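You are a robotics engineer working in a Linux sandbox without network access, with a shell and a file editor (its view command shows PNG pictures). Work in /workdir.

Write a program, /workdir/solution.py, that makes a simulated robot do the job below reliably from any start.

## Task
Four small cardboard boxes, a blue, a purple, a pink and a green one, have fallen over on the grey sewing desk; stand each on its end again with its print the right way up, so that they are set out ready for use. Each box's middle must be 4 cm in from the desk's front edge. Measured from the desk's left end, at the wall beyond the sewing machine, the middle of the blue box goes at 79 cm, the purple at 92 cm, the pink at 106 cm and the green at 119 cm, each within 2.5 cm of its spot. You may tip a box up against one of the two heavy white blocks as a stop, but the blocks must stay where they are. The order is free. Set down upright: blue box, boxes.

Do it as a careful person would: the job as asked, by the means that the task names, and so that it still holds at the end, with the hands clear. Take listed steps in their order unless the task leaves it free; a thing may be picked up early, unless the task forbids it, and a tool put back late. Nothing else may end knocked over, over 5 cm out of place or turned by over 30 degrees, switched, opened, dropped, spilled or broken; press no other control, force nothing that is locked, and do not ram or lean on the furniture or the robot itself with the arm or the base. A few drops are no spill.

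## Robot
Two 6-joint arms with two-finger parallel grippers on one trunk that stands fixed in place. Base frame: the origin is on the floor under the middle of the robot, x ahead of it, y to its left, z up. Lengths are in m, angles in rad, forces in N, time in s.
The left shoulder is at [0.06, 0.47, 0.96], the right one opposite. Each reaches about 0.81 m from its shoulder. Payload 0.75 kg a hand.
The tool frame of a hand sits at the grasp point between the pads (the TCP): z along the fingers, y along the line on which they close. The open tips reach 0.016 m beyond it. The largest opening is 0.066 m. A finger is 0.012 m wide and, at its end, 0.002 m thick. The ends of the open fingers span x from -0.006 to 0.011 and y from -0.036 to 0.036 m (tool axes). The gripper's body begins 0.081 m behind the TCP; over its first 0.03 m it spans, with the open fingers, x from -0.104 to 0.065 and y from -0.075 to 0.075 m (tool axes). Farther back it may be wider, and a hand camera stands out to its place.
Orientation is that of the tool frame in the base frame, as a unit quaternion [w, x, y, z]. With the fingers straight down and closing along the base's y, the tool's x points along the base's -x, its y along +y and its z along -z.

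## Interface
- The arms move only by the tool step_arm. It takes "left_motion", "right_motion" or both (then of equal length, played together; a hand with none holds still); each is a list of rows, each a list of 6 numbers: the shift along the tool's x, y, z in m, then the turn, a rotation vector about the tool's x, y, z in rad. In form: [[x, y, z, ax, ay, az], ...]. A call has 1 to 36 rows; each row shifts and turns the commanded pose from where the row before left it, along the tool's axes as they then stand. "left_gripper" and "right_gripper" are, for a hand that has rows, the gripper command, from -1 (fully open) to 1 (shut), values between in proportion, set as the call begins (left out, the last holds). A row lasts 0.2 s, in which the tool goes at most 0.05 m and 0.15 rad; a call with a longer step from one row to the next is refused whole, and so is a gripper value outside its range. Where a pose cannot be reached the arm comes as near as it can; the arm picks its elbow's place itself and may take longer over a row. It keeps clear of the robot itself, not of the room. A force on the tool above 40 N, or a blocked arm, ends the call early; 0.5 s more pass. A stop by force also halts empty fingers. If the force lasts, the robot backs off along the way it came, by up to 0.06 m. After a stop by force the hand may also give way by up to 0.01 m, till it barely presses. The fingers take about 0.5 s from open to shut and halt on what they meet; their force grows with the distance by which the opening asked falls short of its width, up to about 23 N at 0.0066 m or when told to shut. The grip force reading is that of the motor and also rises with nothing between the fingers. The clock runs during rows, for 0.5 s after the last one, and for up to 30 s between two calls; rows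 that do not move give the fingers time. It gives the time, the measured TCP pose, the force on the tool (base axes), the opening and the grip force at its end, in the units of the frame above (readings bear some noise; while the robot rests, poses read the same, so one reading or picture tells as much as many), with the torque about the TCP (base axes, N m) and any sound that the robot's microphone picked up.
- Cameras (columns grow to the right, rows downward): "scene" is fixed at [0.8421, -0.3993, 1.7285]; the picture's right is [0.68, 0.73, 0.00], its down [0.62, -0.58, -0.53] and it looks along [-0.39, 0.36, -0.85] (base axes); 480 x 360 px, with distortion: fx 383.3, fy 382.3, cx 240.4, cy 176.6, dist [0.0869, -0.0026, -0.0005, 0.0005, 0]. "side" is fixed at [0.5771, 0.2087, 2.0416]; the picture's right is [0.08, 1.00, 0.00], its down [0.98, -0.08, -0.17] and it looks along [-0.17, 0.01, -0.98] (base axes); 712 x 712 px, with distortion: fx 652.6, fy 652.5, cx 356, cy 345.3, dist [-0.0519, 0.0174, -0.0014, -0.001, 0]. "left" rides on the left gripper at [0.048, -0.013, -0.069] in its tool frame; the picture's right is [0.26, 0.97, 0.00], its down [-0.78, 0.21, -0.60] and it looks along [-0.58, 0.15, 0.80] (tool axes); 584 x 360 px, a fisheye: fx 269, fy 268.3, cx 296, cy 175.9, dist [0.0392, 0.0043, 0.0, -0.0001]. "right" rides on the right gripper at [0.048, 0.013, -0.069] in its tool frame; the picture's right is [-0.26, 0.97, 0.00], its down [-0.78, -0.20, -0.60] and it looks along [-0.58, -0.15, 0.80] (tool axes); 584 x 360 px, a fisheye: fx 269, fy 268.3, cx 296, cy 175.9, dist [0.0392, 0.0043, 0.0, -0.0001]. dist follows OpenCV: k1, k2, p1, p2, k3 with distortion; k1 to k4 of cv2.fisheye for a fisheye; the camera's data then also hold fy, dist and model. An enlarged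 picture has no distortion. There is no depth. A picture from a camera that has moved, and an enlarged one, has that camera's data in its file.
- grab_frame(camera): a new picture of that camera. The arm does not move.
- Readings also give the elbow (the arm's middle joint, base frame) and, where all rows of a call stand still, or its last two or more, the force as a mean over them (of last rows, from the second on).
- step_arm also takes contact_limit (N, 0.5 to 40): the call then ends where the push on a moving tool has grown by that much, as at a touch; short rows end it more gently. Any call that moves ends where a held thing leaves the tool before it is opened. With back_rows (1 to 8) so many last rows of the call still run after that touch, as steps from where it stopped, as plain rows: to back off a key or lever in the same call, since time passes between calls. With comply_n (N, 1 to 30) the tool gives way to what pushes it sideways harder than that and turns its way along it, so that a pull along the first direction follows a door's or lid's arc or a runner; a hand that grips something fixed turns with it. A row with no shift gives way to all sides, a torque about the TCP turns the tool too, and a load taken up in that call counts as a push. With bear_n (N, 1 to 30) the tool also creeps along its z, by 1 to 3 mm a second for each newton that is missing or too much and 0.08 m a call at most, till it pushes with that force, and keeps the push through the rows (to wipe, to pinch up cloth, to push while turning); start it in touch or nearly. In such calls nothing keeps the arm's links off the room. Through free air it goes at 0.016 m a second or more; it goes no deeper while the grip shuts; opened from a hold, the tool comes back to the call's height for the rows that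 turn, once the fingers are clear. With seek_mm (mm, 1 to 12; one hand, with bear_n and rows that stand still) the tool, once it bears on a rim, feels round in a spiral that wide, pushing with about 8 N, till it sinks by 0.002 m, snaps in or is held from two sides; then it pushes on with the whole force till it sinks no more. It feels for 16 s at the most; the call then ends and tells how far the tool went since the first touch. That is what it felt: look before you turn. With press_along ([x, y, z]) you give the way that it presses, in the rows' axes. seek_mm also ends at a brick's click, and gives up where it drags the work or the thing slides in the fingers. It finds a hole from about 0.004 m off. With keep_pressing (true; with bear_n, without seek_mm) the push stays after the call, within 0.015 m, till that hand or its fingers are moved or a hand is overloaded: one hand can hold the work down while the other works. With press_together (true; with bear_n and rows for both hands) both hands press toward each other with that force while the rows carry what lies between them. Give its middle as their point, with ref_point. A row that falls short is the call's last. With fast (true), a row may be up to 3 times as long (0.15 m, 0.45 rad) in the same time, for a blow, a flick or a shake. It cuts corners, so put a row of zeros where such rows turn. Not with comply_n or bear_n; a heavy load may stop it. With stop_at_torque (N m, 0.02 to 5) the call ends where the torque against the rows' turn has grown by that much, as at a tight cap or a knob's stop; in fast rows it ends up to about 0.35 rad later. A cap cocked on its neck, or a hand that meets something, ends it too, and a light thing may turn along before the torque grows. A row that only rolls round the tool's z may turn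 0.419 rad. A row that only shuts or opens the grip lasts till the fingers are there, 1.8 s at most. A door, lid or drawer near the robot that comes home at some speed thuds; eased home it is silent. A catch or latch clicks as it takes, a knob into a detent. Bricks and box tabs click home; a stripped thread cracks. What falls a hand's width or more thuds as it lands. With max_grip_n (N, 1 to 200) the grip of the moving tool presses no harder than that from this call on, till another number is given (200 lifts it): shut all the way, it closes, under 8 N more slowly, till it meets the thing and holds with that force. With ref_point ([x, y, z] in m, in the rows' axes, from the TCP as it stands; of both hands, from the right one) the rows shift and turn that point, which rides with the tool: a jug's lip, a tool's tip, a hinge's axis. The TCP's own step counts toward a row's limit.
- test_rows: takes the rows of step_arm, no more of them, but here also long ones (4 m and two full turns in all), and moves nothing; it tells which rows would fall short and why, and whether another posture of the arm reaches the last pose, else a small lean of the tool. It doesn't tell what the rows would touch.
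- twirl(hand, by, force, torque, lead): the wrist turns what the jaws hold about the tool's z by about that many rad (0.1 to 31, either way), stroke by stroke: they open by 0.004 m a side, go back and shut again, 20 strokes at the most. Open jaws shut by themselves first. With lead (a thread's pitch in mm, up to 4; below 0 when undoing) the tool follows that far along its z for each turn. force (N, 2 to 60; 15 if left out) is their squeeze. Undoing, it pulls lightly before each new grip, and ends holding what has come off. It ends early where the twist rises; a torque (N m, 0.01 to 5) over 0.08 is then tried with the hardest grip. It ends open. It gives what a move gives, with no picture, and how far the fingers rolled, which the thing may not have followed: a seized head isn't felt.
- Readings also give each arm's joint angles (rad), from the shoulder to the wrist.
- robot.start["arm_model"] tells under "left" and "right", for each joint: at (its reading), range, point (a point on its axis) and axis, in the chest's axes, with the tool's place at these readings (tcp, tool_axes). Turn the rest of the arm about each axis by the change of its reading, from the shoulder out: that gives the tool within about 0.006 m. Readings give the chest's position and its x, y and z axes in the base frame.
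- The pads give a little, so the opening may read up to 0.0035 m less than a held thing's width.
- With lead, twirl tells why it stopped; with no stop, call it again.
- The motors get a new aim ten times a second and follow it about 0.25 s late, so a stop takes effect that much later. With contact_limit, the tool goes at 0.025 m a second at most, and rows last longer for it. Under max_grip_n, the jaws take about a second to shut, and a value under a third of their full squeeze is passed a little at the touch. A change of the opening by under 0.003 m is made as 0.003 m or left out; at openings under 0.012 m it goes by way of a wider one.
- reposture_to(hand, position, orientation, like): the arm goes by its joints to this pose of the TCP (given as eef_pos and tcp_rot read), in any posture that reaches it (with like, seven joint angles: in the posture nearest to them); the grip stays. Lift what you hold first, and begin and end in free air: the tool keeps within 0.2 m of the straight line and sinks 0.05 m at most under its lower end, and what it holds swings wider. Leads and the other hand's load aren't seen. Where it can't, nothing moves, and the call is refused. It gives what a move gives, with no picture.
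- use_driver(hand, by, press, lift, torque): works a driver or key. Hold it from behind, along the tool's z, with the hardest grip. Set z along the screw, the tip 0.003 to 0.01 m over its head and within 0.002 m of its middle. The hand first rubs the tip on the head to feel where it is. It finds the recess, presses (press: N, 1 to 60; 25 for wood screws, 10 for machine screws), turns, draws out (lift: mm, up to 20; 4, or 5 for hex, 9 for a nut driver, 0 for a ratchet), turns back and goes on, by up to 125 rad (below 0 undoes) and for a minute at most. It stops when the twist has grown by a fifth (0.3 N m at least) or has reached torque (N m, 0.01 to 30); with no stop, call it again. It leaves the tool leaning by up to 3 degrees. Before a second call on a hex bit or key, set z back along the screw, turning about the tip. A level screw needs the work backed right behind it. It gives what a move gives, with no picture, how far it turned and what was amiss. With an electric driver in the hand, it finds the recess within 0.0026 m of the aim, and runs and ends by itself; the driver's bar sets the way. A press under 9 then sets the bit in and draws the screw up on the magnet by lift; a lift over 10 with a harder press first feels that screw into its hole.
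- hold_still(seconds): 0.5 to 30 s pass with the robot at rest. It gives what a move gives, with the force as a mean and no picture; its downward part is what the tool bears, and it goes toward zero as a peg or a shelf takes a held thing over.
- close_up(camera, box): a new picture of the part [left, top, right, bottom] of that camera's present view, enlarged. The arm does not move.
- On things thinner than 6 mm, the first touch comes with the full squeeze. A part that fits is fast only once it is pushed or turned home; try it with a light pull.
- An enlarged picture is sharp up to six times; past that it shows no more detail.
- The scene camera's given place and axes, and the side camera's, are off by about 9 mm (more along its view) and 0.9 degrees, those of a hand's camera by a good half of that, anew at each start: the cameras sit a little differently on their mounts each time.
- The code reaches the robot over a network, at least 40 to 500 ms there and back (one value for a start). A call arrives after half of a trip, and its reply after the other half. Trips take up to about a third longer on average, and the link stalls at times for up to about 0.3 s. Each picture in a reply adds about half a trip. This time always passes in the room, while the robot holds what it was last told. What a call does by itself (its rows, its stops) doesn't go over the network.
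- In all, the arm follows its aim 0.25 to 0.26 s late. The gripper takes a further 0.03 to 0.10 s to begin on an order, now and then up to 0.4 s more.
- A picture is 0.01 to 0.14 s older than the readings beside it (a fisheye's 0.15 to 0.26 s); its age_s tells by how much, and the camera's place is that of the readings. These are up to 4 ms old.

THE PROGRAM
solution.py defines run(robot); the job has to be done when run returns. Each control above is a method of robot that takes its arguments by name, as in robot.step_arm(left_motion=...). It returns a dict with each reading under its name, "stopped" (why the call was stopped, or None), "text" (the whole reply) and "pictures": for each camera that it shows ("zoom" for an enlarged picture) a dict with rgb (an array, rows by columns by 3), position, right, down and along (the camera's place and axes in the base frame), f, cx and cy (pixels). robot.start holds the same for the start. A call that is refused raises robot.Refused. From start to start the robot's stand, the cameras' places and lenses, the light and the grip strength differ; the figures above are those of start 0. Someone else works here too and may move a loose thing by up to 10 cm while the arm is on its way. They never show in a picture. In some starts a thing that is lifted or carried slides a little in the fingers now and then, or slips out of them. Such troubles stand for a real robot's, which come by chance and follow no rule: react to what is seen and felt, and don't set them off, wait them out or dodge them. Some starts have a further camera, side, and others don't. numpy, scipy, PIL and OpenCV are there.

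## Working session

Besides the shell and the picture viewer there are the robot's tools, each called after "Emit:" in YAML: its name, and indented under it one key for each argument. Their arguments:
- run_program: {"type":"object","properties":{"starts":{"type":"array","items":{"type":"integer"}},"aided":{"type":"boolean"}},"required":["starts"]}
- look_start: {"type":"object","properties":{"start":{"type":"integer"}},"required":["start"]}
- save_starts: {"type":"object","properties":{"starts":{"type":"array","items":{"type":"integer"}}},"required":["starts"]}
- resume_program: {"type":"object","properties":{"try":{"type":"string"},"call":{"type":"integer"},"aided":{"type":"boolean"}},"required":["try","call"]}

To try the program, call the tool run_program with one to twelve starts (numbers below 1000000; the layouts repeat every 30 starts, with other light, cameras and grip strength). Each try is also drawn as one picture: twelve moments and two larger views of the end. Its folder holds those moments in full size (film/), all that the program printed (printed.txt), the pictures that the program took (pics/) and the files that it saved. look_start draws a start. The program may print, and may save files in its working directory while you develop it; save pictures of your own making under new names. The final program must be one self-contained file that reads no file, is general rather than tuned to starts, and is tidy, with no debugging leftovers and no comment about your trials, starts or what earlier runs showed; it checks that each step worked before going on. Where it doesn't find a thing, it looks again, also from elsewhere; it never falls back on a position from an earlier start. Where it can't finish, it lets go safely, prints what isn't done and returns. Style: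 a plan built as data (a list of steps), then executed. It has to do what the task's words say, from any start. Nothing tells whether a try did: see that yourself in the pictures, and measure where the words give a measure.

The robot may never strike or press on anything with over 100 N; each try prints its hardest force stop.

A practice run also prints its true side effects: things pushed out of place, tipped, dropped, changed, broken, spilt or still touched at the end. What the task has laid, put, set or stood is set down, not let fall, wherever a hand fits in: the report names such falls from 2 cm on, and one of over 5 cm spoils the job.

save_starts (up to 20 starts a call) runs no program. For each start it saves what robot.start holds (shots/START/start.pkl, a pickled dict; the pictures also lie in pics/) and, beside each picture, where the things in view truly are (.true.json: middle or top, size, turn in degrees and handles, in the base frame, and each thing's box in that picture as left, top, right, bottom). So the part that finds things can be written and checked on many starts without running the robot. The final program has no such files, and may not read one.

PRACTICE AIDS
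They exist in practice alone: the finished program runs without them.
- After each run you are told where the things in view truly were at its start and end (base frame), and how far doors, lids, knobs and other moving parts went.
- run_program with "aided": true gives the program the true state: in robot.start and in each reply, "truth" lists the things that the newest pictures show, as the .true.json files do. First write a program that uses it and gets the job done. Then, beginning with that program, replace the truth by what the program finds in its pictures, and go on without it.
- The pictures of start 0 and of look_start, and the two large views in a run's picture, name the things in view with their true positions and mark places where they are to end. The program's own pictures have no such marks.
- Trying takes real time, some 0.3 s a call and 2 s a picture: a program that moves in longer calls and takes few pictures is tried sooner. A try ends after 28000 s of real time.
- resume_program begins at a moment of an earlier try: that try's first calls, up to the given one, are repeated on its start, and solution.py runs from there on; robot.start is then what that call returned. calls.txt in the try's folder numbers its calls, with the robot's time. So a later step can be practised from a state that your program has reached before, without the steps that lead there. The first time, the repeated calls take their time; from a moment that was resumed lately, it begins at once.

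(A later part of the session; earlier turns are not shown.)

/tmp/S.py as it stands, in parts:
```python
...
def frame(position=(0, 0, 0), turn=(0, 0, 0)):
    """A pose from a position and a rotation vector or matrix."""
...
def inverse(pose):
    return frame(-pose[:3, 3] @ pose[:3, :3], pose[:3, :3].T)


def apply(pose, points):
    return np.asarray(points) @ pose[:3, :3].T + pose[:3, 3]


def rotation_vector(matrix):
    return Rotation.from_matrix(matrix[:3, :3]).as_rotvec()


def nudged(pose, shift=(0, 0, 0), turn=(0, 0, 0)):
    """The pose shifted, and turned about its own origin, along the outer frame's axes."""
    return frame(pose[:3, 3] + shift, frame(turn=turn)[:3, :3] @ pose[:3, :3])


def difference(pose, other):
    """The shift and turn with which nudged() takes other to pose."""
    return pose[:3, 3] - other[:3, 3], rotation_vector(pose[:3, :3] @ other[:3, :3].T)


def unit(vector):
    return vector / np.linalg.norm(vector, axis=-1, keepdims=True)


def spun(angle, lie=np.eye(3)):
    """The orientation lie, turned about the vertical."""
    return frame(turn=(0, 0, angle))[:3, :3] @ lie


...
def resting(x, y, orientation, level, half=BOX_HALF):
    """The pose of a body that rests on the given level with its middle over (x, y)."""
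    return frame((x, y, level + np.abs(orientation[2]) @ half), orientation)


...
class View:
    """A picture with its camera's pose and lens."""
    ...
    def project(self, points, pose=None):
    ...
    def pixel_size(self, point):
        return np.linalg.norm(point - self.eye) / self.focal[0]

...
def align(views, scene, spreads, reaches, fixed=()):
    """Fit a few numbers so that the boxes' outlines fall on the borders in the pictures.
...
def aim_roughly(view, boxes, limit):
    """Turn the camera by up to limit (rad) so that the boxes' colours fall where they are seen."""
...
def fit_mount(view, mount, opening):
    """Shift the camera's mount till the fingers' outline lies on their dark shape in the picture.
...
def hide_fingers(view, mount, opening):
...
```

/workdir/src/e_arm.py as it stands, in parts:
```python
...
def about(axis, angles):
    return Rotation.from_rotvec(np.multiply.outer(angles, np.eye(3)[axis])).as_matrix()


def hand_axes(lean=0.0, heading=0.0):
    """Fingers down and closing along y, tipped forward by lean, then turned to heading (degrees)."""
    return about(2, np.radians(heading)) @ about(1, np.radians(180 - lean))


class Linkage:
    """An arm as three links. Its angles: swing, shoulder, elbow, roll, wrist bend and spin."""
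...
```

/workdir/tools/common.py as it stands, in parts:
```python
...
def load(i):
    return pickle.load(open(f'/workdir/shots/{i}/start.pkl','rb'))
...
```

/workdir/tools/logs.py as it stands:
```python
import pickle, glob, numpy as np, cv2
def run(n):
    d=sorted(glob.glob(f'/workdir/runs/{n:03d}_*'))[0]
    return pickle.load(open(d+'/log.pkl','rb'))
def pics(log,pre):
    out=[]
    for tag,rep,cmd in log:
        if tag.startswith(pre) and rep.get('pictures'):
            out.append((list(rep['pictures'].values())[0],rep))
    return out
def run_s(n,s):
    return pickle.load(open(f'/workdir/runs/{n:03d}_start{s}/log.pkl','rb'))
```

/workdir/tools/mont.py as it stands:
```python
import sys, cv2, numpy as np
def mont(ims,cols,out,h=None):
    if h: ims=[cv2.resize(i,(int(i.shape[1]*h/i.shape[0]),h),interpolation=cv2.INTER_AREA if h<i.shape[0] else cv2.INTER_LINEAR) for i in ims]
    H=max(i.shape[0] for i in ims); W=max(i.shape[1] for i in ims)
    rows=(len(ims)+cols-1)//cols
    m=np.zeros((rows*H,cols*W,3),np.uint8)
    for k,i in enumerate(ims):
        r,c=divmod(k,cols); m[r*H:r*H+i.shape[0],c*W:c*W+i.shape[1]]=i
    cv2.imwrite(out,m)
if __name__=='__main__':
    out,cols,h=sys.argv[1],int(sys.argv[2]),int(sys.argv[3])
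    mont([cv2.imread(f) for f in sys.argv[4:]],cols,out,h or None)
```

```bash
cd /workdir && cat >> src/e_arm.py <<'EOF'


WIDEST = 0.066
JOINT_FRICTION = np.radians([0.1, 0.8, 0.4, 0.1, 0.3, 0.2])


class Trouble(Exception):
    """A step did not work out."""


def between(start, end, step, turn):
    """Poses from just after start to end, at most step (m) and turn (rad) apart."""
    shift, twist = difference(end, start)
    count = int(max(np.linalg.norm(shift) / step, np.linalg.norm(twist) / turn)) + 1
    return [nudged(start, shift * k / count, twist * k / count) for k in range(1, count + 1)]


class Arm:
    """Moves one arm to true poses, allowing for its joints' offsets, sag and friction."""

    def __init__(self, robot, side):
        self.robot, self.side, self.reply = robot, side, robot.start
        self.linkage = Linkage(robot.start["arm_model"][side], robot.start["chest position"])
        self.given_mount = inverse(self.reading()) @ View(robot.start["pictures"][side]).pose
        self.mount, self.mount_score = self.given_mount, 0.0
        self.offsets = np.zeros(6)
        self.start_afresh()

    def start_afresh(self):
        self.told, self.aim = self.reading(), self.pose
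        self.trim, self.drag = np.zeros((2, 3)), np.zeros(6)

    def reading(self):
        turn = Rotation.from_quat(np.roll(self.reply[self.side + "_tcp_rot"], -1))
        return frame(self.reply[self.side + "_eef_pos"], turn.as_matrix())

    def true_pose(self, reading, offsets=None):
        offsets = self.offsets if offsets is None else offsets
        return self.linkage.tool(self.linkage.angles(reading) + offsets)

    @property
    def pose(self):
        return self.true_pose(self.reading())

    @property
    def opening(self):
        return self.reply[self.side + "_opening"]

    def play(self, rows, **options):
        for first in range(0, len(rows), 36):
            motion = {self.side + "_motion": np.array(rows[first:first + 36]).tolist()}
            self.reply = self.robot.step_arm(**motion, **options)
            if self.reply["stopped"]:
                self.start_afresh()
                raise Trouble(f"the {self.side} arm was stopped: {self.reply['stopped']}")

    def move(self, *poses, step=0.02, turn=0.09, learn=True):
        """Go through these poses; with learn, the miss at the end is allowed for from then on."""
        rows = []
        for pose in poses:
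            for aim in between(self.aim, pose, step, turn):
                angles = self.linkage.angles(aim)
                self.drag = np.clip(self.drag + (angles - self.linkage.angles(self.aim)) / 0.004, -1, 1)
                command = self.linkage.tool(angles - self.offsets + JOINT_FRICTION * self.drag)
                for told in between(self.told, nudged(command, *self.trim), 0.045, 0.14):
                    change = inverse(self.told) @ told
                    rows.append([*change[:3, 3], *rotation_vector(change)])
                    self.told = told
                self.aim = aim
        self.play(rows + [[0.0] * 6])
        miss = np.array(difference(self.aim, self.pose))
        if learn:
            self.trim = np.clip(self.trim + miss, [[-0.03], [-0.1]], [[0.03], [0.1]])
        return miss

    def settle(self, pose, within=0.002, **pace):
        """Go to the pose, and correct till the tool is there."""
        for _ in range(4):
            shift, turn = self.move(pose, **pace)
            if np.linalg.norm(shift) < within and np.linalg.norm(turn) < 10 * within:
                break

    def set_fingers(self, opening, force=200):
        command = {self.side + "_gripper": float(np.clip(1 - 2 * opening / WIDEST, -1, 1))}
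        self.play([[0.0] * 6] * 5, max_grip_n=force, **command)

    def look(self, empty=True):
        """A view from the hand's camera, with the tool's reading at that moment."""
        view = View(self.robot.grab_frame(camera=self.side)["pictures"][self.side])
        view.reading = view.pose @ inverse(self.given_mount)
        if empty:
            mount, score = fit_mount(view, self.given_mount, self.opening)
            if score > self.mount_score:
                self.mount, self.mount_score = mount, score
        view.pose = self.true_pose(view.reading) @ self.mount
        hide_fingers(view, self.mount, self.opening)
        return view
EOF
cat > tools/rec.py <<'EOF'

# ---- dev recorder
import pickle as _pk, time as _time, traceback as _tb
class Rec:
    def __init__(s, robot):
        s._r=robot; s.start=robot.start; s.Refused=robot.Refused; s.log=[]; s.tag=''; s.notes=open('notes.txt','w'); s.truth=robot.start.get('truth')
    def note(s,*a):
        with np.printoptions(precision=3,suppress=True,linewidth=200): print(f'[{len(s.log)}]',*a,file=s.notes,flush=True)
    def __getattr__(s,name):
        f=getattr(s._r,name)
        def call(**k):
            rep=f(**k); s.log.append((s.tag,name,k,rep)); s.truth=rep.get('truth',s.truth); return rep
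        return call
    def save(s): _pk.dump((s.start,s.log),open('log.pkl','wb'))
def desk_of(truth):
    d=[t for t in truth if t['name']=='desk front'][0]['top']; return d[0]-0.13,d[1]+0.81
def start_boxes(ex,ey):
    L=LIES['on its side'][0]
    return {c:resting(ex+x,ey-y,spun(np.radians(a),L),0.72) for c,x,y,a in(('blue',0.197,0.864,2),('purple',0.2,0.92,0),('pink',0.2,1.06,0),('green',0.199,1.12,0))}
def start_blocks(ex,ey): return [(resting(ex+0.3,ey-y,np.eye(3),0.72,BLOCK_HALF),BLOCK_HALF) for y in(0.89,1.09)]
def zoom_at(r,cam,p,half):
    v=View(r.start['pictures'][cam]); u=v.project(np.array(p,float)); h=half/v.pixel_size(np.array(p))
    return r.close_up(camera=cam,box=[int(max(0,u[0]-h)),int(max(0,u[1]-h)),int(min(v.size[0],u[0]+h)),int(min(v.size[1],u[1]+h))])
EOF
cat > tools/exp1.py <<'EOF'
def run(robot):
    r=Rec(robot)
    try: body(r)
    except Exception: print(_tb.format_exc()[-900:])
    r.save()
def body(r):
    ex,ey=desk_of(r.start['truth']); B=start_boxes(ex,ey); K=start_blocks(ex,ey)
    A={h:Arm(r,h) for h in('left','right')}
    for h,a in A.items():
        def wrap(a=a,f=a.move):
            def g(*p,**k):
                m=f(*p,**k); r.note(r.tag,a.side,a.aim[:3,3],'miss',np.round(m[0]*1000,1),np.round(np.degrees(m[1]),1),'F',a.reply[a.side+'_ft_force'],a.opening,a.reply[a.side+'_grasp_force']); return m
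            a.move=g
        wrap()
    park=lambda s:frame((0.17,0.22*s,1.05),hand_axes(0,-60*s))
    A['left'].move(park(1),step=0.04); A['right'].move(park(-1),step=0.04)
    def calibrate(a,B,rough=False):
        v=a.look(); P=aim_roughly(v,B,0.17 if rough else 0.05)
        x,met=align([v],lambda x:([nudged(P,x[:3],x[3:])],B),[0.015]*3+[0.06]*3,[10,6,4,3,2,2],K)
        T=v.pose@inverse(a.mount); r.note('fit',np.round(np.array(difference(T,a.true_pose(v.reading)))*[[1000],[57.3]],1).ravel(),met,a.mount_score)
        a.offsets=a.linkage.angles(T)-a.linkage.angles(v.reading); a.aim=a.pose; r.note('offsets',np.degrees(a.offsets))
    for h,s,c,lean,force,goal in(('left',1,'purple',45,6,0.92),('left',1,'blue',35,10,0.79),('right',-1,'pink',45,15,1.06),('right',-1,'green',35,200,1.19)):
        a=A[h]; b=B[c]; r.tag=c+' approach'
        grip=frame(apply(b,[0.035-0.013,0,0.0525-0.016]),hand_axes(lean,np.degrees(np.arctan2(-b[1,2],-b[0,2]))))
        back=lambda d,up=0:nudged(grip,-d*grip[:3,2]+up*UP)
        if c in('purple','pink'):
            a.move(frame((ex+0.10,b[1,3]+0.03*s,0.92),hand_axes(10)),step=0.04); calibrate(a,B,True)
        else: a.move(frame((ex+0.12,b[1,3]+0.03*s,0.92),hand_axes(10)),step=0.04)
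        a.set_fingers(0.048)
        a.settle(back(0.05,0.03)); calibrate(a,B)
        a.settle(back(0.035,0.005),step=0.01); a.look()
        r.tag=c+' in'; a.settle(grip,step=0.008); a.look()
        r.tag=c+' grip'; a.set_fingers(0,force); r.note('grip',a.opening,a.reply[h+'_grasp_force']); a.look(False)
        held=inverse(a.pose)@b; B.pop(c)
        def tool(x,y,yaw,tilt,clear): return resting(x,y,spun(np.radians(yaw),about(1,np.radians(-tilt))),0.72+clear)@inverse(held)
        r.tag=c+' lift'; a.settle(nudged(a.aim,0.02*UP),0.004,step=0.01); a.look(False); zoom_at(r,'scene',b[:3,3],0.15)
        r.tag=c+' out'; y=b[1,3]+(-0.02*s if c in('purple','pink') else 0.02*s)
        x=ex+(0.10 if c in('purple','pink') else 0.15)
        a.move(tool(x,y,0,90,0.02))
        y2=b[1,3]+0.04*s
        r.tag=c+' turn'
        a.move(*[tool(x+(ex+0.075-x)*t,y+(y2-y)*t,s*60*t,90-45*t,0.025) for t in (0.33,0.66,1)]); a.look(False)
        a.move(*[tool(ex+0.075,y2,s*(60+30*t),45-45*t,0.025) for t in (0.33,0.66,1)]); a.look(False)
        r.tag=c+' over'; a.settle(tool(ex+0.04,ey-goal,s*90,0,0.015),0.004); a.look(False); zoom_at(r,'scene',[ex+0.04,ey-goal,0.78],0.15)
        r.tag=c+' down'; a.move(tool(ex+0.04,ey-goal,s*90,0,-0.004),step=0.005,learn=False); a.look(False)
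        r.tag=c+' open'; a.set_fingers(0.056); a.look(False)
        r.tag=c+' away'; a.move(nudged(a.aim,-0.05*a.aim[:3,2]+0.02*UP),step=0.01); a.look(False); a.move(nudged(a.aim,0.06*UP))
        if c in('blue','green'): a.move(park(s),step=0.04)
EOF
cat > tools/mk.sh <<'EOF'
#!/bin/bash
# usage: mk.sh [extra files] -> solution.py
cd /workdir; cat src/*.py "$@" > solution.py; python3 -m py_compile solution.py && wc -l solution.py
EOF
chmod +x tools/mk.sh; tools/mk.sh tools/rec.py tools/exp1.py
```

```text
637 solution.py
```

Emit:
run_program:
  starts: [0]
  aided: true

```text
start 0: the program ran to its end; ended at 69 s after 49 calls; force stops 1, the hardest at 40 N; side effects: carton is still touched; picture: runs/006_start0/film.png
truly, at the start (base frame, m): fabric dye box middle [0.537, 0.176, 0.755], turned -88.0 degrees; desk front top [0.47, 0.23, 0.72], turned -90.0 degrees; fabric dye box middle [0.539, -0.08, 0.755], turned 88.0 degrees; fabric dye box middle [0.54, 0.12, 0.755], turned 159.0 degrees; colour sheets box middle [0.54, -0.02, 0.755], turned -167.0 degrees
truly, at the end (base frame, m): fabric dye box middle [0.558, 0.181, 0.754], turned -17.0 degrees; desk front top [0.47, 0.23, 0.72], turned -90.0 degrees; fabric dye box middle [0.539, -0.08, 0.755], turned 88.0 degrees; fabric dye box middle [0.368, 0.134, 0.772], turned 92.0 degrees; colour sheets box middle [0.54, -0.02, 0.755], turned -167.0 degrees; salt block middle [0.642, 0.15, 0.75], turned -91.0 degrees; clothes peg middle [0.635, 0.229, 0.725], turned -74.0 degrees; clothes peg jaw middle [0.644, 0.23, 0.725], turned to -0.0 degrees (shut 0.0, open 18.0); right sewing drawer middle [0.543, 0.149, 0.627], slid to 0.0 (shut 0.0, open 0.36); clothes peg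 middle [0.666, 0.229, 0.725], turned -81.0 degrees; clothes peg jaw middle [0.675, 0.228, 0.725], turned to -0.0 degrees (shut 0.0, open 18.0); clothes peg middle [0.695, 0.23, 0.725], turned -90.0 degrees; clothes peg jaw middle [0.704, 0.228, 0.725], turned to -0.0 degrees (shut 0.0, open 18.0); fabric-wrapped button blank middle [0.64, 0.33, 0.723], turned -90.0 degrees; fabric-wrapped button blank middle [0.69, 0.33, 0.723], turned -90.0 degrees; salt block middle [0.64, -0.05, 0.75], turned -90.0 degrees
truly, parts that move: clothes peg jaw turns from 0 (shut) to 18 (open) degrees: -0 at the start, -0 to -0 on the way, -0 at the end; right sewing drawer slides from 0 (shut) to 360 (open) mm: 0 at the start, 0 to 0 on the way, 0 at the end; clothes peg jaw turns from 0 (shut) to 18 (open) degrees: -0 at the start, -0 to -0 on the way, -0 at the end; clothes peg jaw turns from 0 (shut) to 18 (open) degrees: -0 at the start, -0 to -0 on the way, -0 at the end
621, in body
    r.tag=c+' in'; a.settle(grip,step=0.008); a.look()
                   ~~~~~~~~^^^^^^^^^^^^^^^^^
  File "solution.py", line 548, in settle
    shift, turn = self.move(pose, **pace)
                  ~~~~~~~~~^^^^^^^^^^^^^^
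  File "solution.py", line 601, in g
    m=f(*p,**k); r.note(r.tag,a.side,a.aim[:3,3],'miss',np.round(m[0]*1000,1),np.round(np.degrees(m[1]),1),'F',a.reply[a.side+'_ft_force'],a.opening,a.reply[a.side+'_grasp_force']); return m
  File "solution.py", line 539, in move
    self.play(rows + [[0.0] * 6])
    ~~~~~~~~~^^^^^^^^^^^^^^^^^^^^
  File "solution.py", line 524, in play
    raise Trouble(f"the {self.side} arm was stopped: {self.reply['stopped']}")
<run_path>.Trouble: the left arm was stopped: stopped in row 6 (left hand): the force on the tool passed its limit at 40 N (the readings are from after the stop); the commanded pose is now the measured one
```

```bash
cd /workdir && cat runs/006_start0/notes.txt; cat >> tools/logs.py <<'EOF'
def rec(n,s=None):
    d=sorted(glob.glob(f'/workdir/runs/{n:03d}_start{"*" if s is None else s}'))[0]
    return pickle.load(open(d+'/log.pkl','rb'))
def shots(log):
    return [(i,tag,name,list(rep['pictures'].values())[0]) for i,(tag,name,k,rep) in enumerate(log) if rep.get('pictures')]
def label(p,text):
    im=np.ascontiguousarray(p['rgb'][:,:,::-1]); cv2.putText(im,text,(5,20),0,0.6,(0,255,255),2); return im
EOF
python3 -c "
import sys; sys.path.insert(0,'tools')
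from dev import *
st,log=rec(6); mont([label(p,f'{i} {t}') for i,t,n,p in shots(log)][2:18],4,'view/a.png',300)
"
```

```text
[1]  left [0.17 0.22 1.05] miss [-1.2 -0.2  0.8] [-0.   0.4  0. ] F [6.2, -11.4, 6.4] 0.0659 0.0
[2]  right [ 0.17 -0.22  1.05] miss [-0.1  0.6 -0.9] [-0.3  0.1  0.1] F [6.7, 12.0, 4.4] 0.0659 0.0
[3] purple approach left [0.44 0.15 0.92] miss [0.9 3.6 3. ] [ 0.2 -0.6  0.1] F [-13.0, 11.0, -2.2] 0.0659 0.1
[4] fit [ 1.2 -2.2  1.5  3.7 -1.6 -5.4] {'blue': np.float64(0.5433070866120342), 'purple': np.float64(0.5103857566750434), 'pink': np.float64(0.3355704697964056), 'green': np.float64(0.6101694915202528)} 0.9591172
[4] offsets [-1.382  0.891 -1.528  3.467  1.63   3.265]
[6] purple approach left [0.468 0.12  0.842] miss [ 1.9 -2.8 -0.9] [-0.3  0.  -0.5] F [2.4, -2.5, 4.7] 0.048 0.1
[7] purple approach left [0.468 0.12  0.842] miss [ 2.2 -1.6  3.1] [-0.3 -0.2  0.2] F [-6.3, 5.4, 4.3] 0.048 0.1
[8] purple approach left [0.468 0.12  0.842] miss [ 1.7 -0.5  2.7] [-0.5 -0.4  0.5] F [-8.9, 11.5, 3.4] 0.048 0.0
[9] purple approach left [0.468 0.12  0.842] miss [-0.  -0.9  1.4] [-0.1 -0.5  0.1] F [-5.6, 5.9, 3.7] 0.048 0.1
[10] fit [-0.5 -1.6 -1.8  0.8  1.9 -0.3] {'blue': np.float64(0.4320987654303206), 'purple': np.float64(0.48936170212505664), 'pink': np.float64(0.02857142857129252), 'green': np.float64(0.0)} 0.9591172
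[10] offsets [-1.188  1.28  -2.95  -0.755  2.026  8.042]
[11] purple approach left [0.479 0.12  0.807] miss [-4.2  0.6 -7.1] [ 0.8  0.7 -0.5] F [-9.5, 9.3, 6.5] 0.048 0.2
[12] purple approach left [0.479 0.12  0.807] miss [-3.2 -0.1 -1.8] [ 0.2  0.3 -0.3] F [-4.6, 5.3, 4.9] 0.048 0.2
[13] purple approach left [0.479 0.12  0.807] miss [-0.8  2.2 -0.7] [ 0.2  0.2 -0.1] F [1.5, -0.2, 4.5] 0.048 0.1
[14] purple approach left [0.479 0.12  0.807] miss [0.9 1.1 1.4] [-0.1 -0.2  0.2] F [2.2, -3.4, 1.6] 0.048 0.1
[16] purple in left [0.504 0.12  0.777] miss [ 3.  -1.7  0.6] [-0.3 -0.1  0.1] F [-10.3, 8.4, 7.0] 0.048 0.0
[17] purple in left [0.504 0.12  0.777] miss [-0.3  0.8 -0.4] [ 0.3  0.1 -0. ] F [-10.6, 10.1, 7.0] 0.048 0.1
[19] grip 0.0318 4.1
[21] purple lift left [0.504 0.12  0.797] miss [ 1.  -3.9  8.7] [-0.9 -0.6  0.1] F [9.0, -11.0, -11.9] 0.0316 3.5
[22] purple lift left [0.504 0.12  0.797] miss [ 1.7 -3.4  2.5] [-0.6 -0.4 -0.4] F [3.3, -0.9, -9.2] 0.0316 3.6
[23] purple lift left [0.504 0.12  0.797] miss [ 0.5 -1.  -1. ] [-0.1 -0.1 -0.1] F [0.8, -1.9, -7.0] 0.0316 3.8
[26] purple out left [0.405 0.099 0.797] miss [-1.1  3.3 -5.4] [0.5 0.7 0.3] F [7.3, -12.8, -9.5] 0.0316 3.3
[27] purple turn left [0.412 0.151 0.848] miss [-0.9  4.1  0.5] [ 0.4 -0.2  0.3] F [13.4, -13.2, -4.4] 0.0316 4.1
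[29] purple turn left [0.416 0.182 0.833] miss [ 0.3  0.5 -3.6] [0.7 0.2 0. ] F [3.9, -2.5, 2.6] 0.0316 3.7
[31] purple over left [0.381 0.142 0.823] miss [-1.9 -1.1 -3. ] [ 0.3  0.1 -0.2] F [6.4, -1.1, 0.8] 0.0316 3.9
[34] purple down left [0.381 0.142 0.804] miss [-0.5  1.9 -3.9] [0.1 0.6 0.1] F [-1.6, 3.0, 8.2] 0.0318 3.9
[38] purple away left [0.381 0.178 0.859] miss [0.9 2.  1.6] [-0.5 -0.3  0.4] F [9.4, -6.2, -8.7] 0.0557 0.0
[40] purple away left [0.381 0.178 0.919] miss [-0.7  0.3  0.8] [0.4 0.1 0. ] F [-1.1, -1.6, -9.8] 0.0557 0.0
[41] blue approach left [0.46  0.206 0.92 ] miss [-0.8 -1.1 -1.5] [-0.4  0.  -0.3] F [-5.1, 3.7, 3.2] 0.0557 0.0
[43] blue approach left [0.472 0.174 0.848] miss [ 1.6 -0.8  0.3] [0.2 0.3 0. ] F [2.5, -1.7, 6.8] 0.0477 0.0
[44] fit [-2.6 -1.5  4.3  0.4 -0.6  1.5] {'blue': np.float64(0.18421052631481996), 'pink': np.float64(0.26519337016428074), 'green': np.float64(0.54999999998625)} 0.9591172
[44] offsets [-2.122  1.097 -3.393 -0.162  4.123  6.027]
[45] blue approach left [0.48  0.174 0.811] miss [-1.3  1.7 -1. ] [0.1 0.  0.1] F [-9.5, 6.2, 5.5] 0.0477 0.1
[46] blue approach left [0.48  0.174 0.811] miss [-2.5  2.6 -1.8] [0.3 0.3 0.1] F [0.7, -2.2, 4.1] 0.0477 0.4
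[47] blue approach left [0.48  0.174 0.811] miss [-1.   1.1 -0.1] [ 0.  -0.1  0.3] F [3.4, -3.9, 3.5] 0.0477 0.1
```

View /workdir/view/a.png

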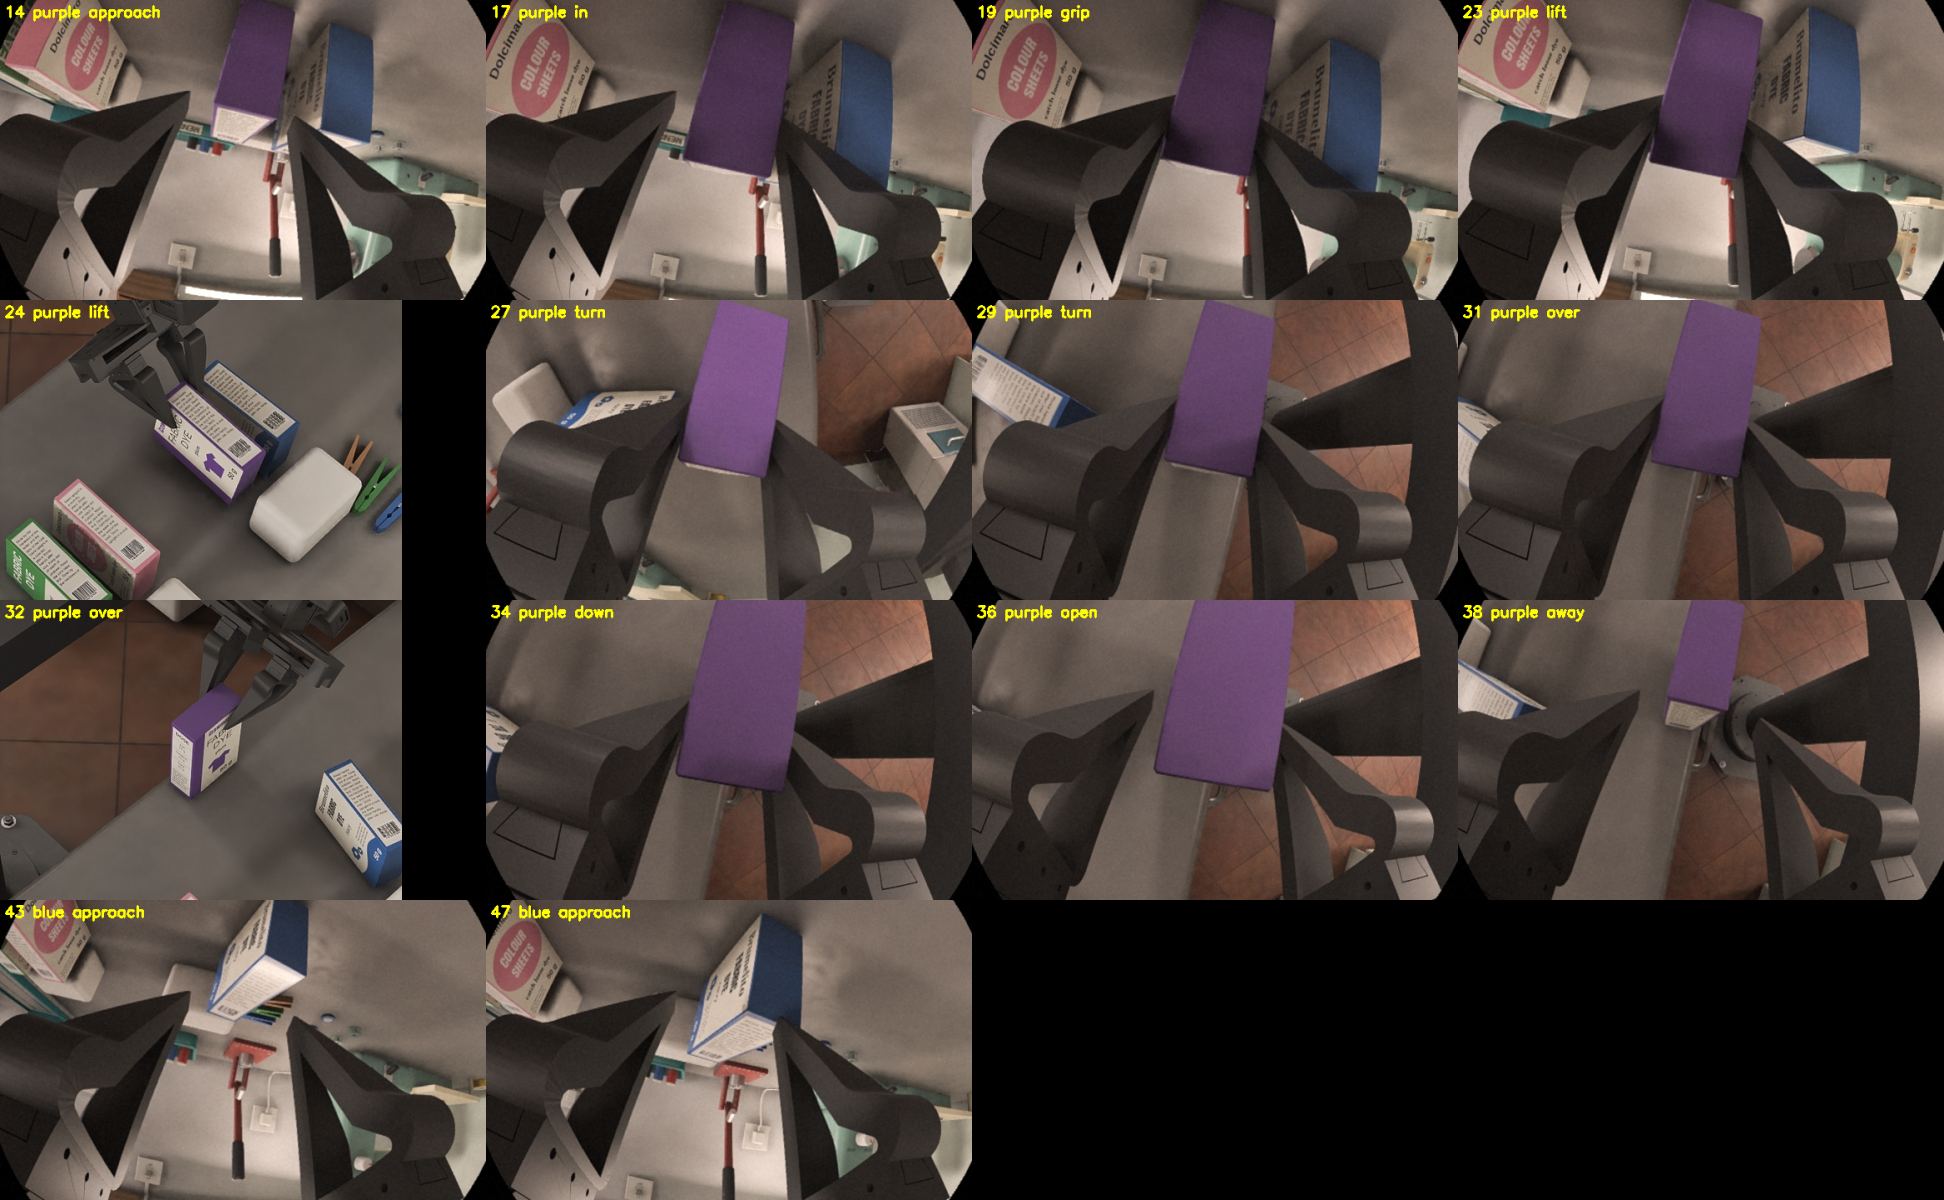

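```bash
cd /workdir
cat > tools/exp2.py <<'EOF'
def run(robot):
    r=Rec(robot)
    try: body(r)
    except Exception: print(_tb.format_exc()[-900:])
    r.save()
def body(r):
    ex,ey=desk_of(r.start['truth']); B=start_boxes(ex,ey); K=start_blocks(ex,ey)
    A={h:Arm(r,h) for h in('left','right')}
    park=lambda s:frame((0.17,0.22*s,1.05),hand_axes(0,-60*s))
    A['left'].move(park(1),step=0.04); A['right'].move(park(-1),step=0.04)
    for cam in('scene','side'):
        if cam not in r.start['pictures']: continue
        r.tag='full'; r.grab_frame(camera=cam)
        r.tag='pair'; zoom_at(r,cam,[ex+0.2,ey-0.89,0.75],0.12); zoom_at(r,cam,[ex+0.2,ey-1.09,0.75],0.12)
        r.tag='all'; zoom_at(r,cam,[ex+0.12,ey-0.99,0.75],0.3)
    def go(a,T):
        q=a.linkage.angles(T); r.note(r.tag,T[:3,3],q)
        if q[2]<0.3 or not 0.3<q[4]<2.1 or abs(q[5])>2.9: r.note('skip'); return
        a.move(T,step=0.035,turn=0.13); r.grab_frame(camera=a.side)
    def at(a,target,dist,lean,heading):
        R=hand_axes(lean,heading); d=a.given_mount[:3,:3]@unit(np.array([0,-0.36,1]))
        return frame(np.array(target)-R@(dist*d+a.given_mount[:3,3]),R)
    for h,s,y in(('left',1,ey-0.92),('right',-1,ey-1.06)):
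        a=A[h]; r.tag='view'
        for dist,lean,heading,dy in((0.27,10,0,0),(0.22,40,0,0),(0.27,25,-45,-0.04),(0.25,10,-80,-0.03),(0.27,25,25,0),(0.25,-5,60,0.03),(0.22,-15,90,0.06),(0.22,-40,90,0.05)):
            go(a,at(a,(ex+0.2,y+s*dy,0.77),dist,lean,heading*s))
        if h=='left':
            r.tag='wall'
            go(a,frame((ex+0.05,0.45,1.0),hand_axes(0,90)))
            go(a,frame((ex+0.05,0.55,1.08),hand_axes(15,90)))
            go(a,frame((ex+0.10,ey-0.28,1.0),hand_axes(5,90)))
            go(a,frame((ex+0.10,ey-0.22,0.88),hand_axes(5,90)))
            go(a,frame((ex+0.05,ey-0.30,0.95),hand_axes(10,60)))
            a.move(frame((ex+0.05,0.45,1.0),hand_axes(0,0)),step=0.035,turn=0.13)
        a.move(park(s),step=0.04,turn=0.13)
EOF
tools/mk.sh tools/rec.py tools/exp2.py
```

```text
624 solution.py
```

Emit:
run_program:
  starts: [1,2,3,4,5,8]
  aided: true

```text
start 1: the program ran to its end; ended at 63 s after 51 calls; force stops 0; side effects: none; picture: runs/007_start1/film.png
truly, at the start (base frame, m): fabric dye box middle [0.487, 0.176, 0.755], turned 92.0 degrees; desk front top [0.42, 0.23, 0.72], turned -90.0 degrees; fabric dye box middle [0.489, -0.08, 0.755], turned 88.0 degrees; fabric dye box middle [0.49, 0.12, 0.755], turned 159.0 degrees; colour sheets box middle [0.49, -0.02, 0.755], turned -167.0 degrees; salt block middle [0.59, 0.15, 0.75], turned -90.0 degrees; clothes peg middle [0.585, 0.229, 0.725], turned -74.0 degrees; clothes peg jaw middle [0.594, 0.23, 0.725], turned to -0.0 degrees (shut 0.0, open 18.0); fabric-wrapped button blank middle [0.59, 0.33, 0.723], turned -90.0 degrees; clothes peg middle [0.615, 0.229, 0.725], turned -82.0 degrees; clothes peg jaw middle [0.624, 0.228, 0.725],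 turned to -0.0 degrees (shut 0.0, open 18.0); salt block middle [0.59, -0.05, 0.75], turned -90.0 degrees; stitch dial middle [0.678, 0.505, 0.945], turned to 0.0 degrees (shut 0.0, open 180.0)
truly, at the end (base frame, m): fabric dye box middle [0.487, 0.176, 0.755], turned 92.0 degrees; desk front top [0.42, 0.23, 0.72], turned -90.0 degrees; fabric dye box middle [0.489, -0.08, 0.755], turned 88.0 degrees; fabric dye box middle [0.49, 0.12, 0.755], turned 159.0 degrees; colour sheets box middle [0.49, -0.02, 0.755], turned -167.0 degrees
truly, parts that move: clothes peg jaw turns from 0 (shut) to 18 (open) degrees: -0 at the start, -0 to -0 on the way, -0 at the end; clothes peg jaw turns from 0 (shut) to 18 (open) degrees: -0 at the start, -0 to -0 on the way, -0 at the end; stitch dial turns from 0 (shut) to 180 (open) degrees: 0 at the start, 0 to 0 on the way, 0 at the end; right sewing drawer slides from 0 (shut) to 360 (open) mm: 0 at the start, 0 to 0 on the way, 0 at the end; clothes peg jaw turns from 0 (shut) to 18 (open) degrees: -0 at the start, -0 to -0 on the way, -0 at the end; clutch dial turns from 0 (shut) to 90 (open) degrees: 0 at the start, 0 to 0 on the way, 0 at the end; sewing machine switch turns from 0 (shut) to 50 (open) degrees: -0 at the start, -0 to -0 on the way, -0 at the end; sewing machine handwheel turns from 0 (shut) to 360 (open) degrees: -0 at the start, -0 to -0 on the way, -0 at the end

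start 2: the program ran to its end; ended at 69 s after 51 calls; force stops 0; side effects: none; picture: runs/007_start2/film.png
truly, at the start (base frame, m): fabric dye box middle [0.487, 0.126, 0.755], turned 92.0 degrees; desk front top [0.42, 0.18, 0.72], turned -90.0 degrees; fabric dye box middle [0.489, -0.13, 0.755], turned 88.0 degrees; fabric dye box middle [0.49, 0.07, 0.755], turned 159.0 degrees; colour sheets box middle [0.49, -0.07, 0.755], turned -167.0 degrees; salt block middle [0.59, -0.1, 0.75], turned -90.0 degrees; salt block middle [0.59, 0.1, 0.75], turned -90.0 degrees
truly, at the end (base frame, m): fabric dye box middle [0.487, 0.126, 0.755], turned 92.0 degrees; desk front top [0.42, 0.18, 0.72], turned -90.0 degrees; fabric dye box middle [0.489, -0.13, 0.755], turned 88.0 degrees; fabric dye box middle [0.49, 0.07, 0.755], turned 159.0 degrees; colour sheets box middle [0.49, -0.07, 0.755], turned -167.0 degrees
truly, parts that move: clothes peg jaw turns from 0 (shut) to 18 (open) degrees: -0 at the start, -0 to -0 on the way, -0 at the end; clothes peg jaw turns from 0 (shut) to 18 (open) degrees: -0 at the start, -0 to -0 on the way, -0 at the end; right sewing drawer slides from 0 (shut) to 360 (open) mm: 0 at the start, 0 to 0 on the way, 0 at the end; clothes peg jaw turns from 0 (shut) to 18 (open) degrees: -0 at the start, -0 to -0 on the way, -0 at the end; stitch dial turns from 0 (shut) to 180 (open) degrees: 0 at the start, 0 to 0 on the way, 0 at the end; clutch dial turns from 0 (shut) to 90 (open) degrees: 0 at the start, 0 to 0 on the way, 0 at the end; sewing machine switch turns from 0 (shut) to 50 (open) degrees: -0 at the start, -0 to -0 on the way, -0 at the end; sewing machine handwheel turns from 0 (shut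) to 360 (open) degrees: -0 at the start, -0 to -0 on the way, -0 at the end

start 3: the program ran to its end; ended at 57 s after 45 calls; force stops 0; side effects: none; picture: runs/007_start3/film.png
truly, at the start (base frame, m): fabric dye box middle [0.537, 0.176, 0.755], turned -88.0 degrees; desk front top [0.47, 0.23, 0.72], turned -90.0 degrees; fabric dye box middle [0.539, -0.08, 0.755], turned 88.0 degrees; fabric dye box middle [0.54, 0.12, 0.755], turned 159.0 degrees; colour sheets box middle [0.54, -0.02, 0.755], turned -167.0 degrees
truly, at the end (base frame, m): fabric dye box middle [0.537, 0.176, 0.755], turned -88.0 degrees; desk front top [0.47, 0.23, 0.72], turned -90.0 degrees; fabric dye box middle [0.539, -0.08, 0.755], turned 88.0 degrees; fabric dye box middle [0.54, 0.12, 0.755], turned 159.0 degrees; colour sheets box middle [0.54, -0.02, 0.755], turned -167.0 degrees
truly, parts that move: clothes peg jaw turns from 0 (shut) to 18 (open) degrees: -0 at the start, -0 to -0 on the way, -0 at the end; clothes peg jaw turns from 0 (shut) to 18 (open) degrees: -0 at the start, -0 to -0 on the way, -0 at the end; right sewing drawer slides from 0 (shut) to 360 (open) mm: 0 at the start, 0 to 0 on the way, 0 at the end; clothes peg jaw turns from 0 (shut) to 18 (open) degrees: -0 at the start, -0 to -0 on the way, -0 at the end; stitch dial turns from 0 (shut) to 180 (open) degrees: 0 at the start, 0 to 0 on the way, 0 at the end; clutch dial turns from 0 (shut) to 90 (open) degrees: 0 at the start, 0 to 0 on the way, 0 at the end; sewing machine switch turns from 0 (shut) to 50 (open) degrees: -0 at the start, -0 to -0 on the way, -0 at the end; sewing machine handwheel turns from 0 (shut) to 360 (open) degrees: -0 at the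 start, -0 to -0 on the way, -0 at the end

start 4: the program ran to its end; ended at 74 s after 51 calls; force stops 0; side effects: none; picture: runs/007_start4/film.png
truly, at the start (base frame, m): fabric dye box middle [0.487, 0.176, 0.755], turned -88.0 degrees; desk front top [0.42, 0.23, 0.72], turned -90.0 degrees; fabric dye box middle [0.489, -0.08, 0.755], turned 88.0 degrees; fabric dye box middle [0.49, 0.12, 0.755], turned 159.0 degrees; colour sheets box middle [0.49, -0.02, 0.755], turned -167.0 degrees; salt block middle [0.59, 0.15, 0.75], turned -90.0 degrees; clothes peg middle [0.585, 0.229, 0.725], turned -74.0 degrees; salt block middle [0.59, -0.05, 0.75], turned -90.0 degrees; clothes peg jaw middle [0.594, 0.23, 0.725], turned to -0.0 degrees (shut 0.0, open 18.0)
truly, at the end (base frame, m): fabric dye box middle [0.487, 0.176, 0.755], turned -88.0 degrees; desk front top [0.42, 0.23, 0.72], turned -90.0 degrees; fabric dye box middle [0.489, -0.08, 0.755], turned 88.0 degrees; fabric dye box middle [0.49, 0.12, 0.755], turned 159.0 degrees; colour sheets box middle [0.49, -0.02, 0.755], turned -167.0 degrees
truly, parts that move: clothes peg jaw turns from 0 (shut) to 18 (open) degrees: -0 at the start, -0 to -0 on the way, -0 at the end; clothes peg jaw turns from 0 (shut) to 18 (open) degrees: -0 at the start, -0 to -0 on the way, -0 at the end; clothes peg jaw turns from 0 (shut) to 18 (open) degrees: -0 at the start, -0 to -0 on the way, -0 at the end; right sewing drawer slides from 0 (shut) to 360 (open) mm: 0 at the start, 0 to 0 on the way, 0 at the end; clothes peg jaw turns from 0 (shut) to 18 (open) degrees: -0 at the start, -0 to -0 on the way, -0 at the end; stitch dial turns from 0 (shut) to 180 (open) degrees: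 0 at the start, 0 to 0 on the way, 0 at the end; clutch dial turns from 0 (shut) to 90 (open) degrees: 0 at the start, 0 to 0 on the way, 0 at the end; sewing machine switch turns from 0 (shut) to 50 (open) degrees: -0 at the start, -0 to -0 on the way, -0 at the end

start 5: the program ran to its end; ended at 65 s after 53 calls; force stops 0; side effects: none; picture: runs/007_start5/film.png
truly, at the start (base frame, m): fabric dye box middle [0.487, 0.126, 0.755], turned -88.0 degrees; desk front top [0.42, 0.18, 0.72], turned -90.0 degrees; fabric dye box middle [0.489, -0.13, 0.755], turned 1.0 degrees; fabric dye box middle [0.49, 0.07, 0.755], turned 159.0 degrees; colour sheets box middle [0.49, -0.07, 0.755], turned -167.0 degrees; salt block middle [0.59, 0.1, 0.75], turned -90.0 degrees; salt block middle [0.59, -0.1, 0.75], turned -90.0 degrees; clothes peg middle [0.585, 0.179, 0.725], turned -74.0 degrees; clothes peg jaw middle [0.594, 0.18, 0.725], turned to -0.0 degrees (shut 0.0, open 18.0); clothes peg middle [0.615, 0.179, 0.725], turned -82.0 degrees
truly, at the end (base frame, m): fabric dye box middle [0.487, 0.126, 0.755], turned -88.0 degrees; desk front top [0.42, 0.18, 0.72], turned -90.0 degrees; fabric dye box middle [0.489, -0.13, 0.755], turned 1.0 degrees; fabric dye box middle [0.49, 0.07, 0.755], turned 159.0 degrees; colour sheets box middle [0.49, -0.07, 0.755], turned -167.0 degrees
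truly, parts that move: clothes peg jaw turns from 0 (shut) to 18 (open) degrees: -0 at the start, -0 to -0 on the way, -0 at the end; clothes peg jaw turns from 0 (shut) to 18 (open) degrees: -0 at the start, -0 to -0 on the way, -0 at the end; clothes peg jaw turns from 0 (shut) to 18 (open) degrees: -0 at the start, -0 to -0 on the way, -0 at the end; right sewing drawer slides from 0 (shut) to 360 (open) mm: 0 at the start, 0 to 0 on the way, 0 at the end; clothes peg jaw turns from 0 (shut) to 18 (open) degrees: -0 at the start, -0 to -0 on the way, -0 at the end; stitch dial turns from 0 (shut) to 180 (open) degrees: 0 at the start, 0 to 0 on the way, 0 at the end; clutch dial turns from 0 (shut) to 90 (open) degrees: 0 at the start, 0 to 0 on the way, 0 at the end; sewing machine switch turns from 0 (shut) to 50 (open) degrees: -0 at the start, -0 to -0 on the way, -0 at the end

start 8: the program ran to its end; ended at 67 s after 55 calls; force stops 0; side effects: none; picture: runs/007_start8/film.png
truly, at the start (base frame, m): fabric dye box middle [0.487, 0.126, 0.755], turned -88.0 degrees; desk front top [0.42, 0.18, 0.72], turned -90.0 degrees; fabric dye box middle [0.489, -0.13, 0.755], turned 88.0 degrees; fabric dye box middle [0.49, 0.07, 0.755], turned 159.0 degrees; colour sheets box middle [0.49, -0.07, 0.755], turned -167.0 degrees; salt block middle [0.59, 0.1, 0.75], turned -90.0 degrees; salt block middle [0.59, -0.1, 0.75], turned -90.0 degrees
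truly, at the end (base frame, m): fabric dye box middle [0.487, 0.126, 0.755], turned -88.0 degrees; desk front top [0.42, 0.18, 0.72], turned -90.0 degrees; fabric dye box middle [0.489, -0.13, 0.755], turned 88.0 degrees; fabric dye box middle [0.49, 0.07, 0.755], turned 159.0 degrees; colour sheets box middle [0.49, -0.07, 0.755], turned -167.0 degrees
truly, parts that move: clothes peg jaw turns from 0 (shut) to 18 (open) degrees: -0 at the start, -0 to -0 on the way, -0 at the end; clothes peg jaw turns from 0 (shut) to 18 (open) degrees: -0 at the start, -0 to -0 on the way, -0 at the end; right sewing drawer slides from 0 (shut) to 360 (open) mm: 0 at the start, 0 to 0 on the way, 0 at the end; clothes peg jaw turns from 0 (shut) to 18 (open) degrees: -0 at the start, -0 to -0 on the way, -0 at the end; stitch dial turns from 0 (shut) to 180 (open) degrees: 0 at the start, 0 to 0 on the way, 0 at the end; clutch dial turns from 0 (shut) to 90 (open) degrees: 0 at the start, 0 to 0 on the way, 0 at the end; sewing machine switch turns from 0 (shut) to 50 (open) degrees: -0 at the start, -0 to -0 on the way, -0 at the end; sewing machine handwheel turns from 0 (shut) to 360 (open) degrees: -0 at the start, -0 to -0 on the way, -0 at the end
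```

```bash
cd /workdir; cat runs/007_start3/notes.txt; python3 -c "
import sys; sys.path.insert(0,'tools')
from dev import *
st,log=rec(7,8); mont([label(p,f'{i} {t}') for i,t,n,p in shots(log) if t in('view','wall')][:16],4,'view/a.png',300)
"
```

```text
[10] view [0.48  0.112 0.951] [-0.749  0.836  0.793  0.121  1.386 -0.763]
[12] view [0.439 0.115 0.869] [-0.955  0.676  1.522  0.917  0.722 -1.6  ]
[14] view [0.46  0.148 0.93 ] [-0.656  0.522  1.441 -0.08   0.747  0.176]
[16] view [0.524 0.139 0.933] [-0.575  0.937  0.672 -0.129  1.415  0.834]
[18] view [0.449 0.068 0.93 ] [-0.951  0.902  0.8    0.437  1.375 -1.46 ]
[20] view [0.542 0.141 0.941] [-0.569  1.272  0.    -0.091  1.865 -1.643]
[20] skip
[20] view [0.545 0.204 0.91 ] [-0.417  0.875  0.876 -0.249  1.291 -1.931]
[22] view [0.545 0.25  0.886] [-0.186  0.816  1.204 -0.78   1.116 -1.402]
[24] wall [0.39 0.45 1.  ] [-0.061  0.123  1.663  0.     1.356 -1.631]
[26] wall [0.39 0.55 1.08] [ 0.086  0.102  1.44   0.261  1.576 -1.481]
[28] wall [0.44 0.76 1.  ] [ 0.622  0.582  1.044  0.071  1.465 -0.954]
[30] wall [0.44 0.82 0.88] [ 0.719  0.802  1.086  0.071  1.197 -0.876]
[32] wall [0.39 0.74 0.95] [ 0.655  0.37   1.535  0.076  1.076 -0.423]
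[36] view [ 0.479 -0.012  0.951] [ 0.872  1.266  0.    -0.136  1.761  0.839]
[36] skip
[36] view [ 0.438 -0.016  0.869] [ 1.068  0.925  1.066 -0.776  0.934  1.477]
[38] view [ 0.46  -0.049  0.929] [ 0.815  0.738  1.089 -0.017  0.878  0.038]
[40] view [ 0.525 -0.04   0.933] [ 0.712  1.297  0.     0.111  1.708 -0.662]
[40] skip
[40] view [0.447 0.032 0.929] [ 1.046  1.333  0.    -0.442  1.749  1.39 ]
[40] skip
[40] view [ 0.541 -0.04   0.941] [0.703 1.297 0.    0.089 1.828 1.773]
[40] skip
[40] view [ 0.544 -0.103  0.91 ] [0.578 1.143 0.374 0.219 1.481 2.145]
[42] view [ 0.544 -0.15   0.887] [0.378 0.906 1.033 0.76  1.051 1.608]
```

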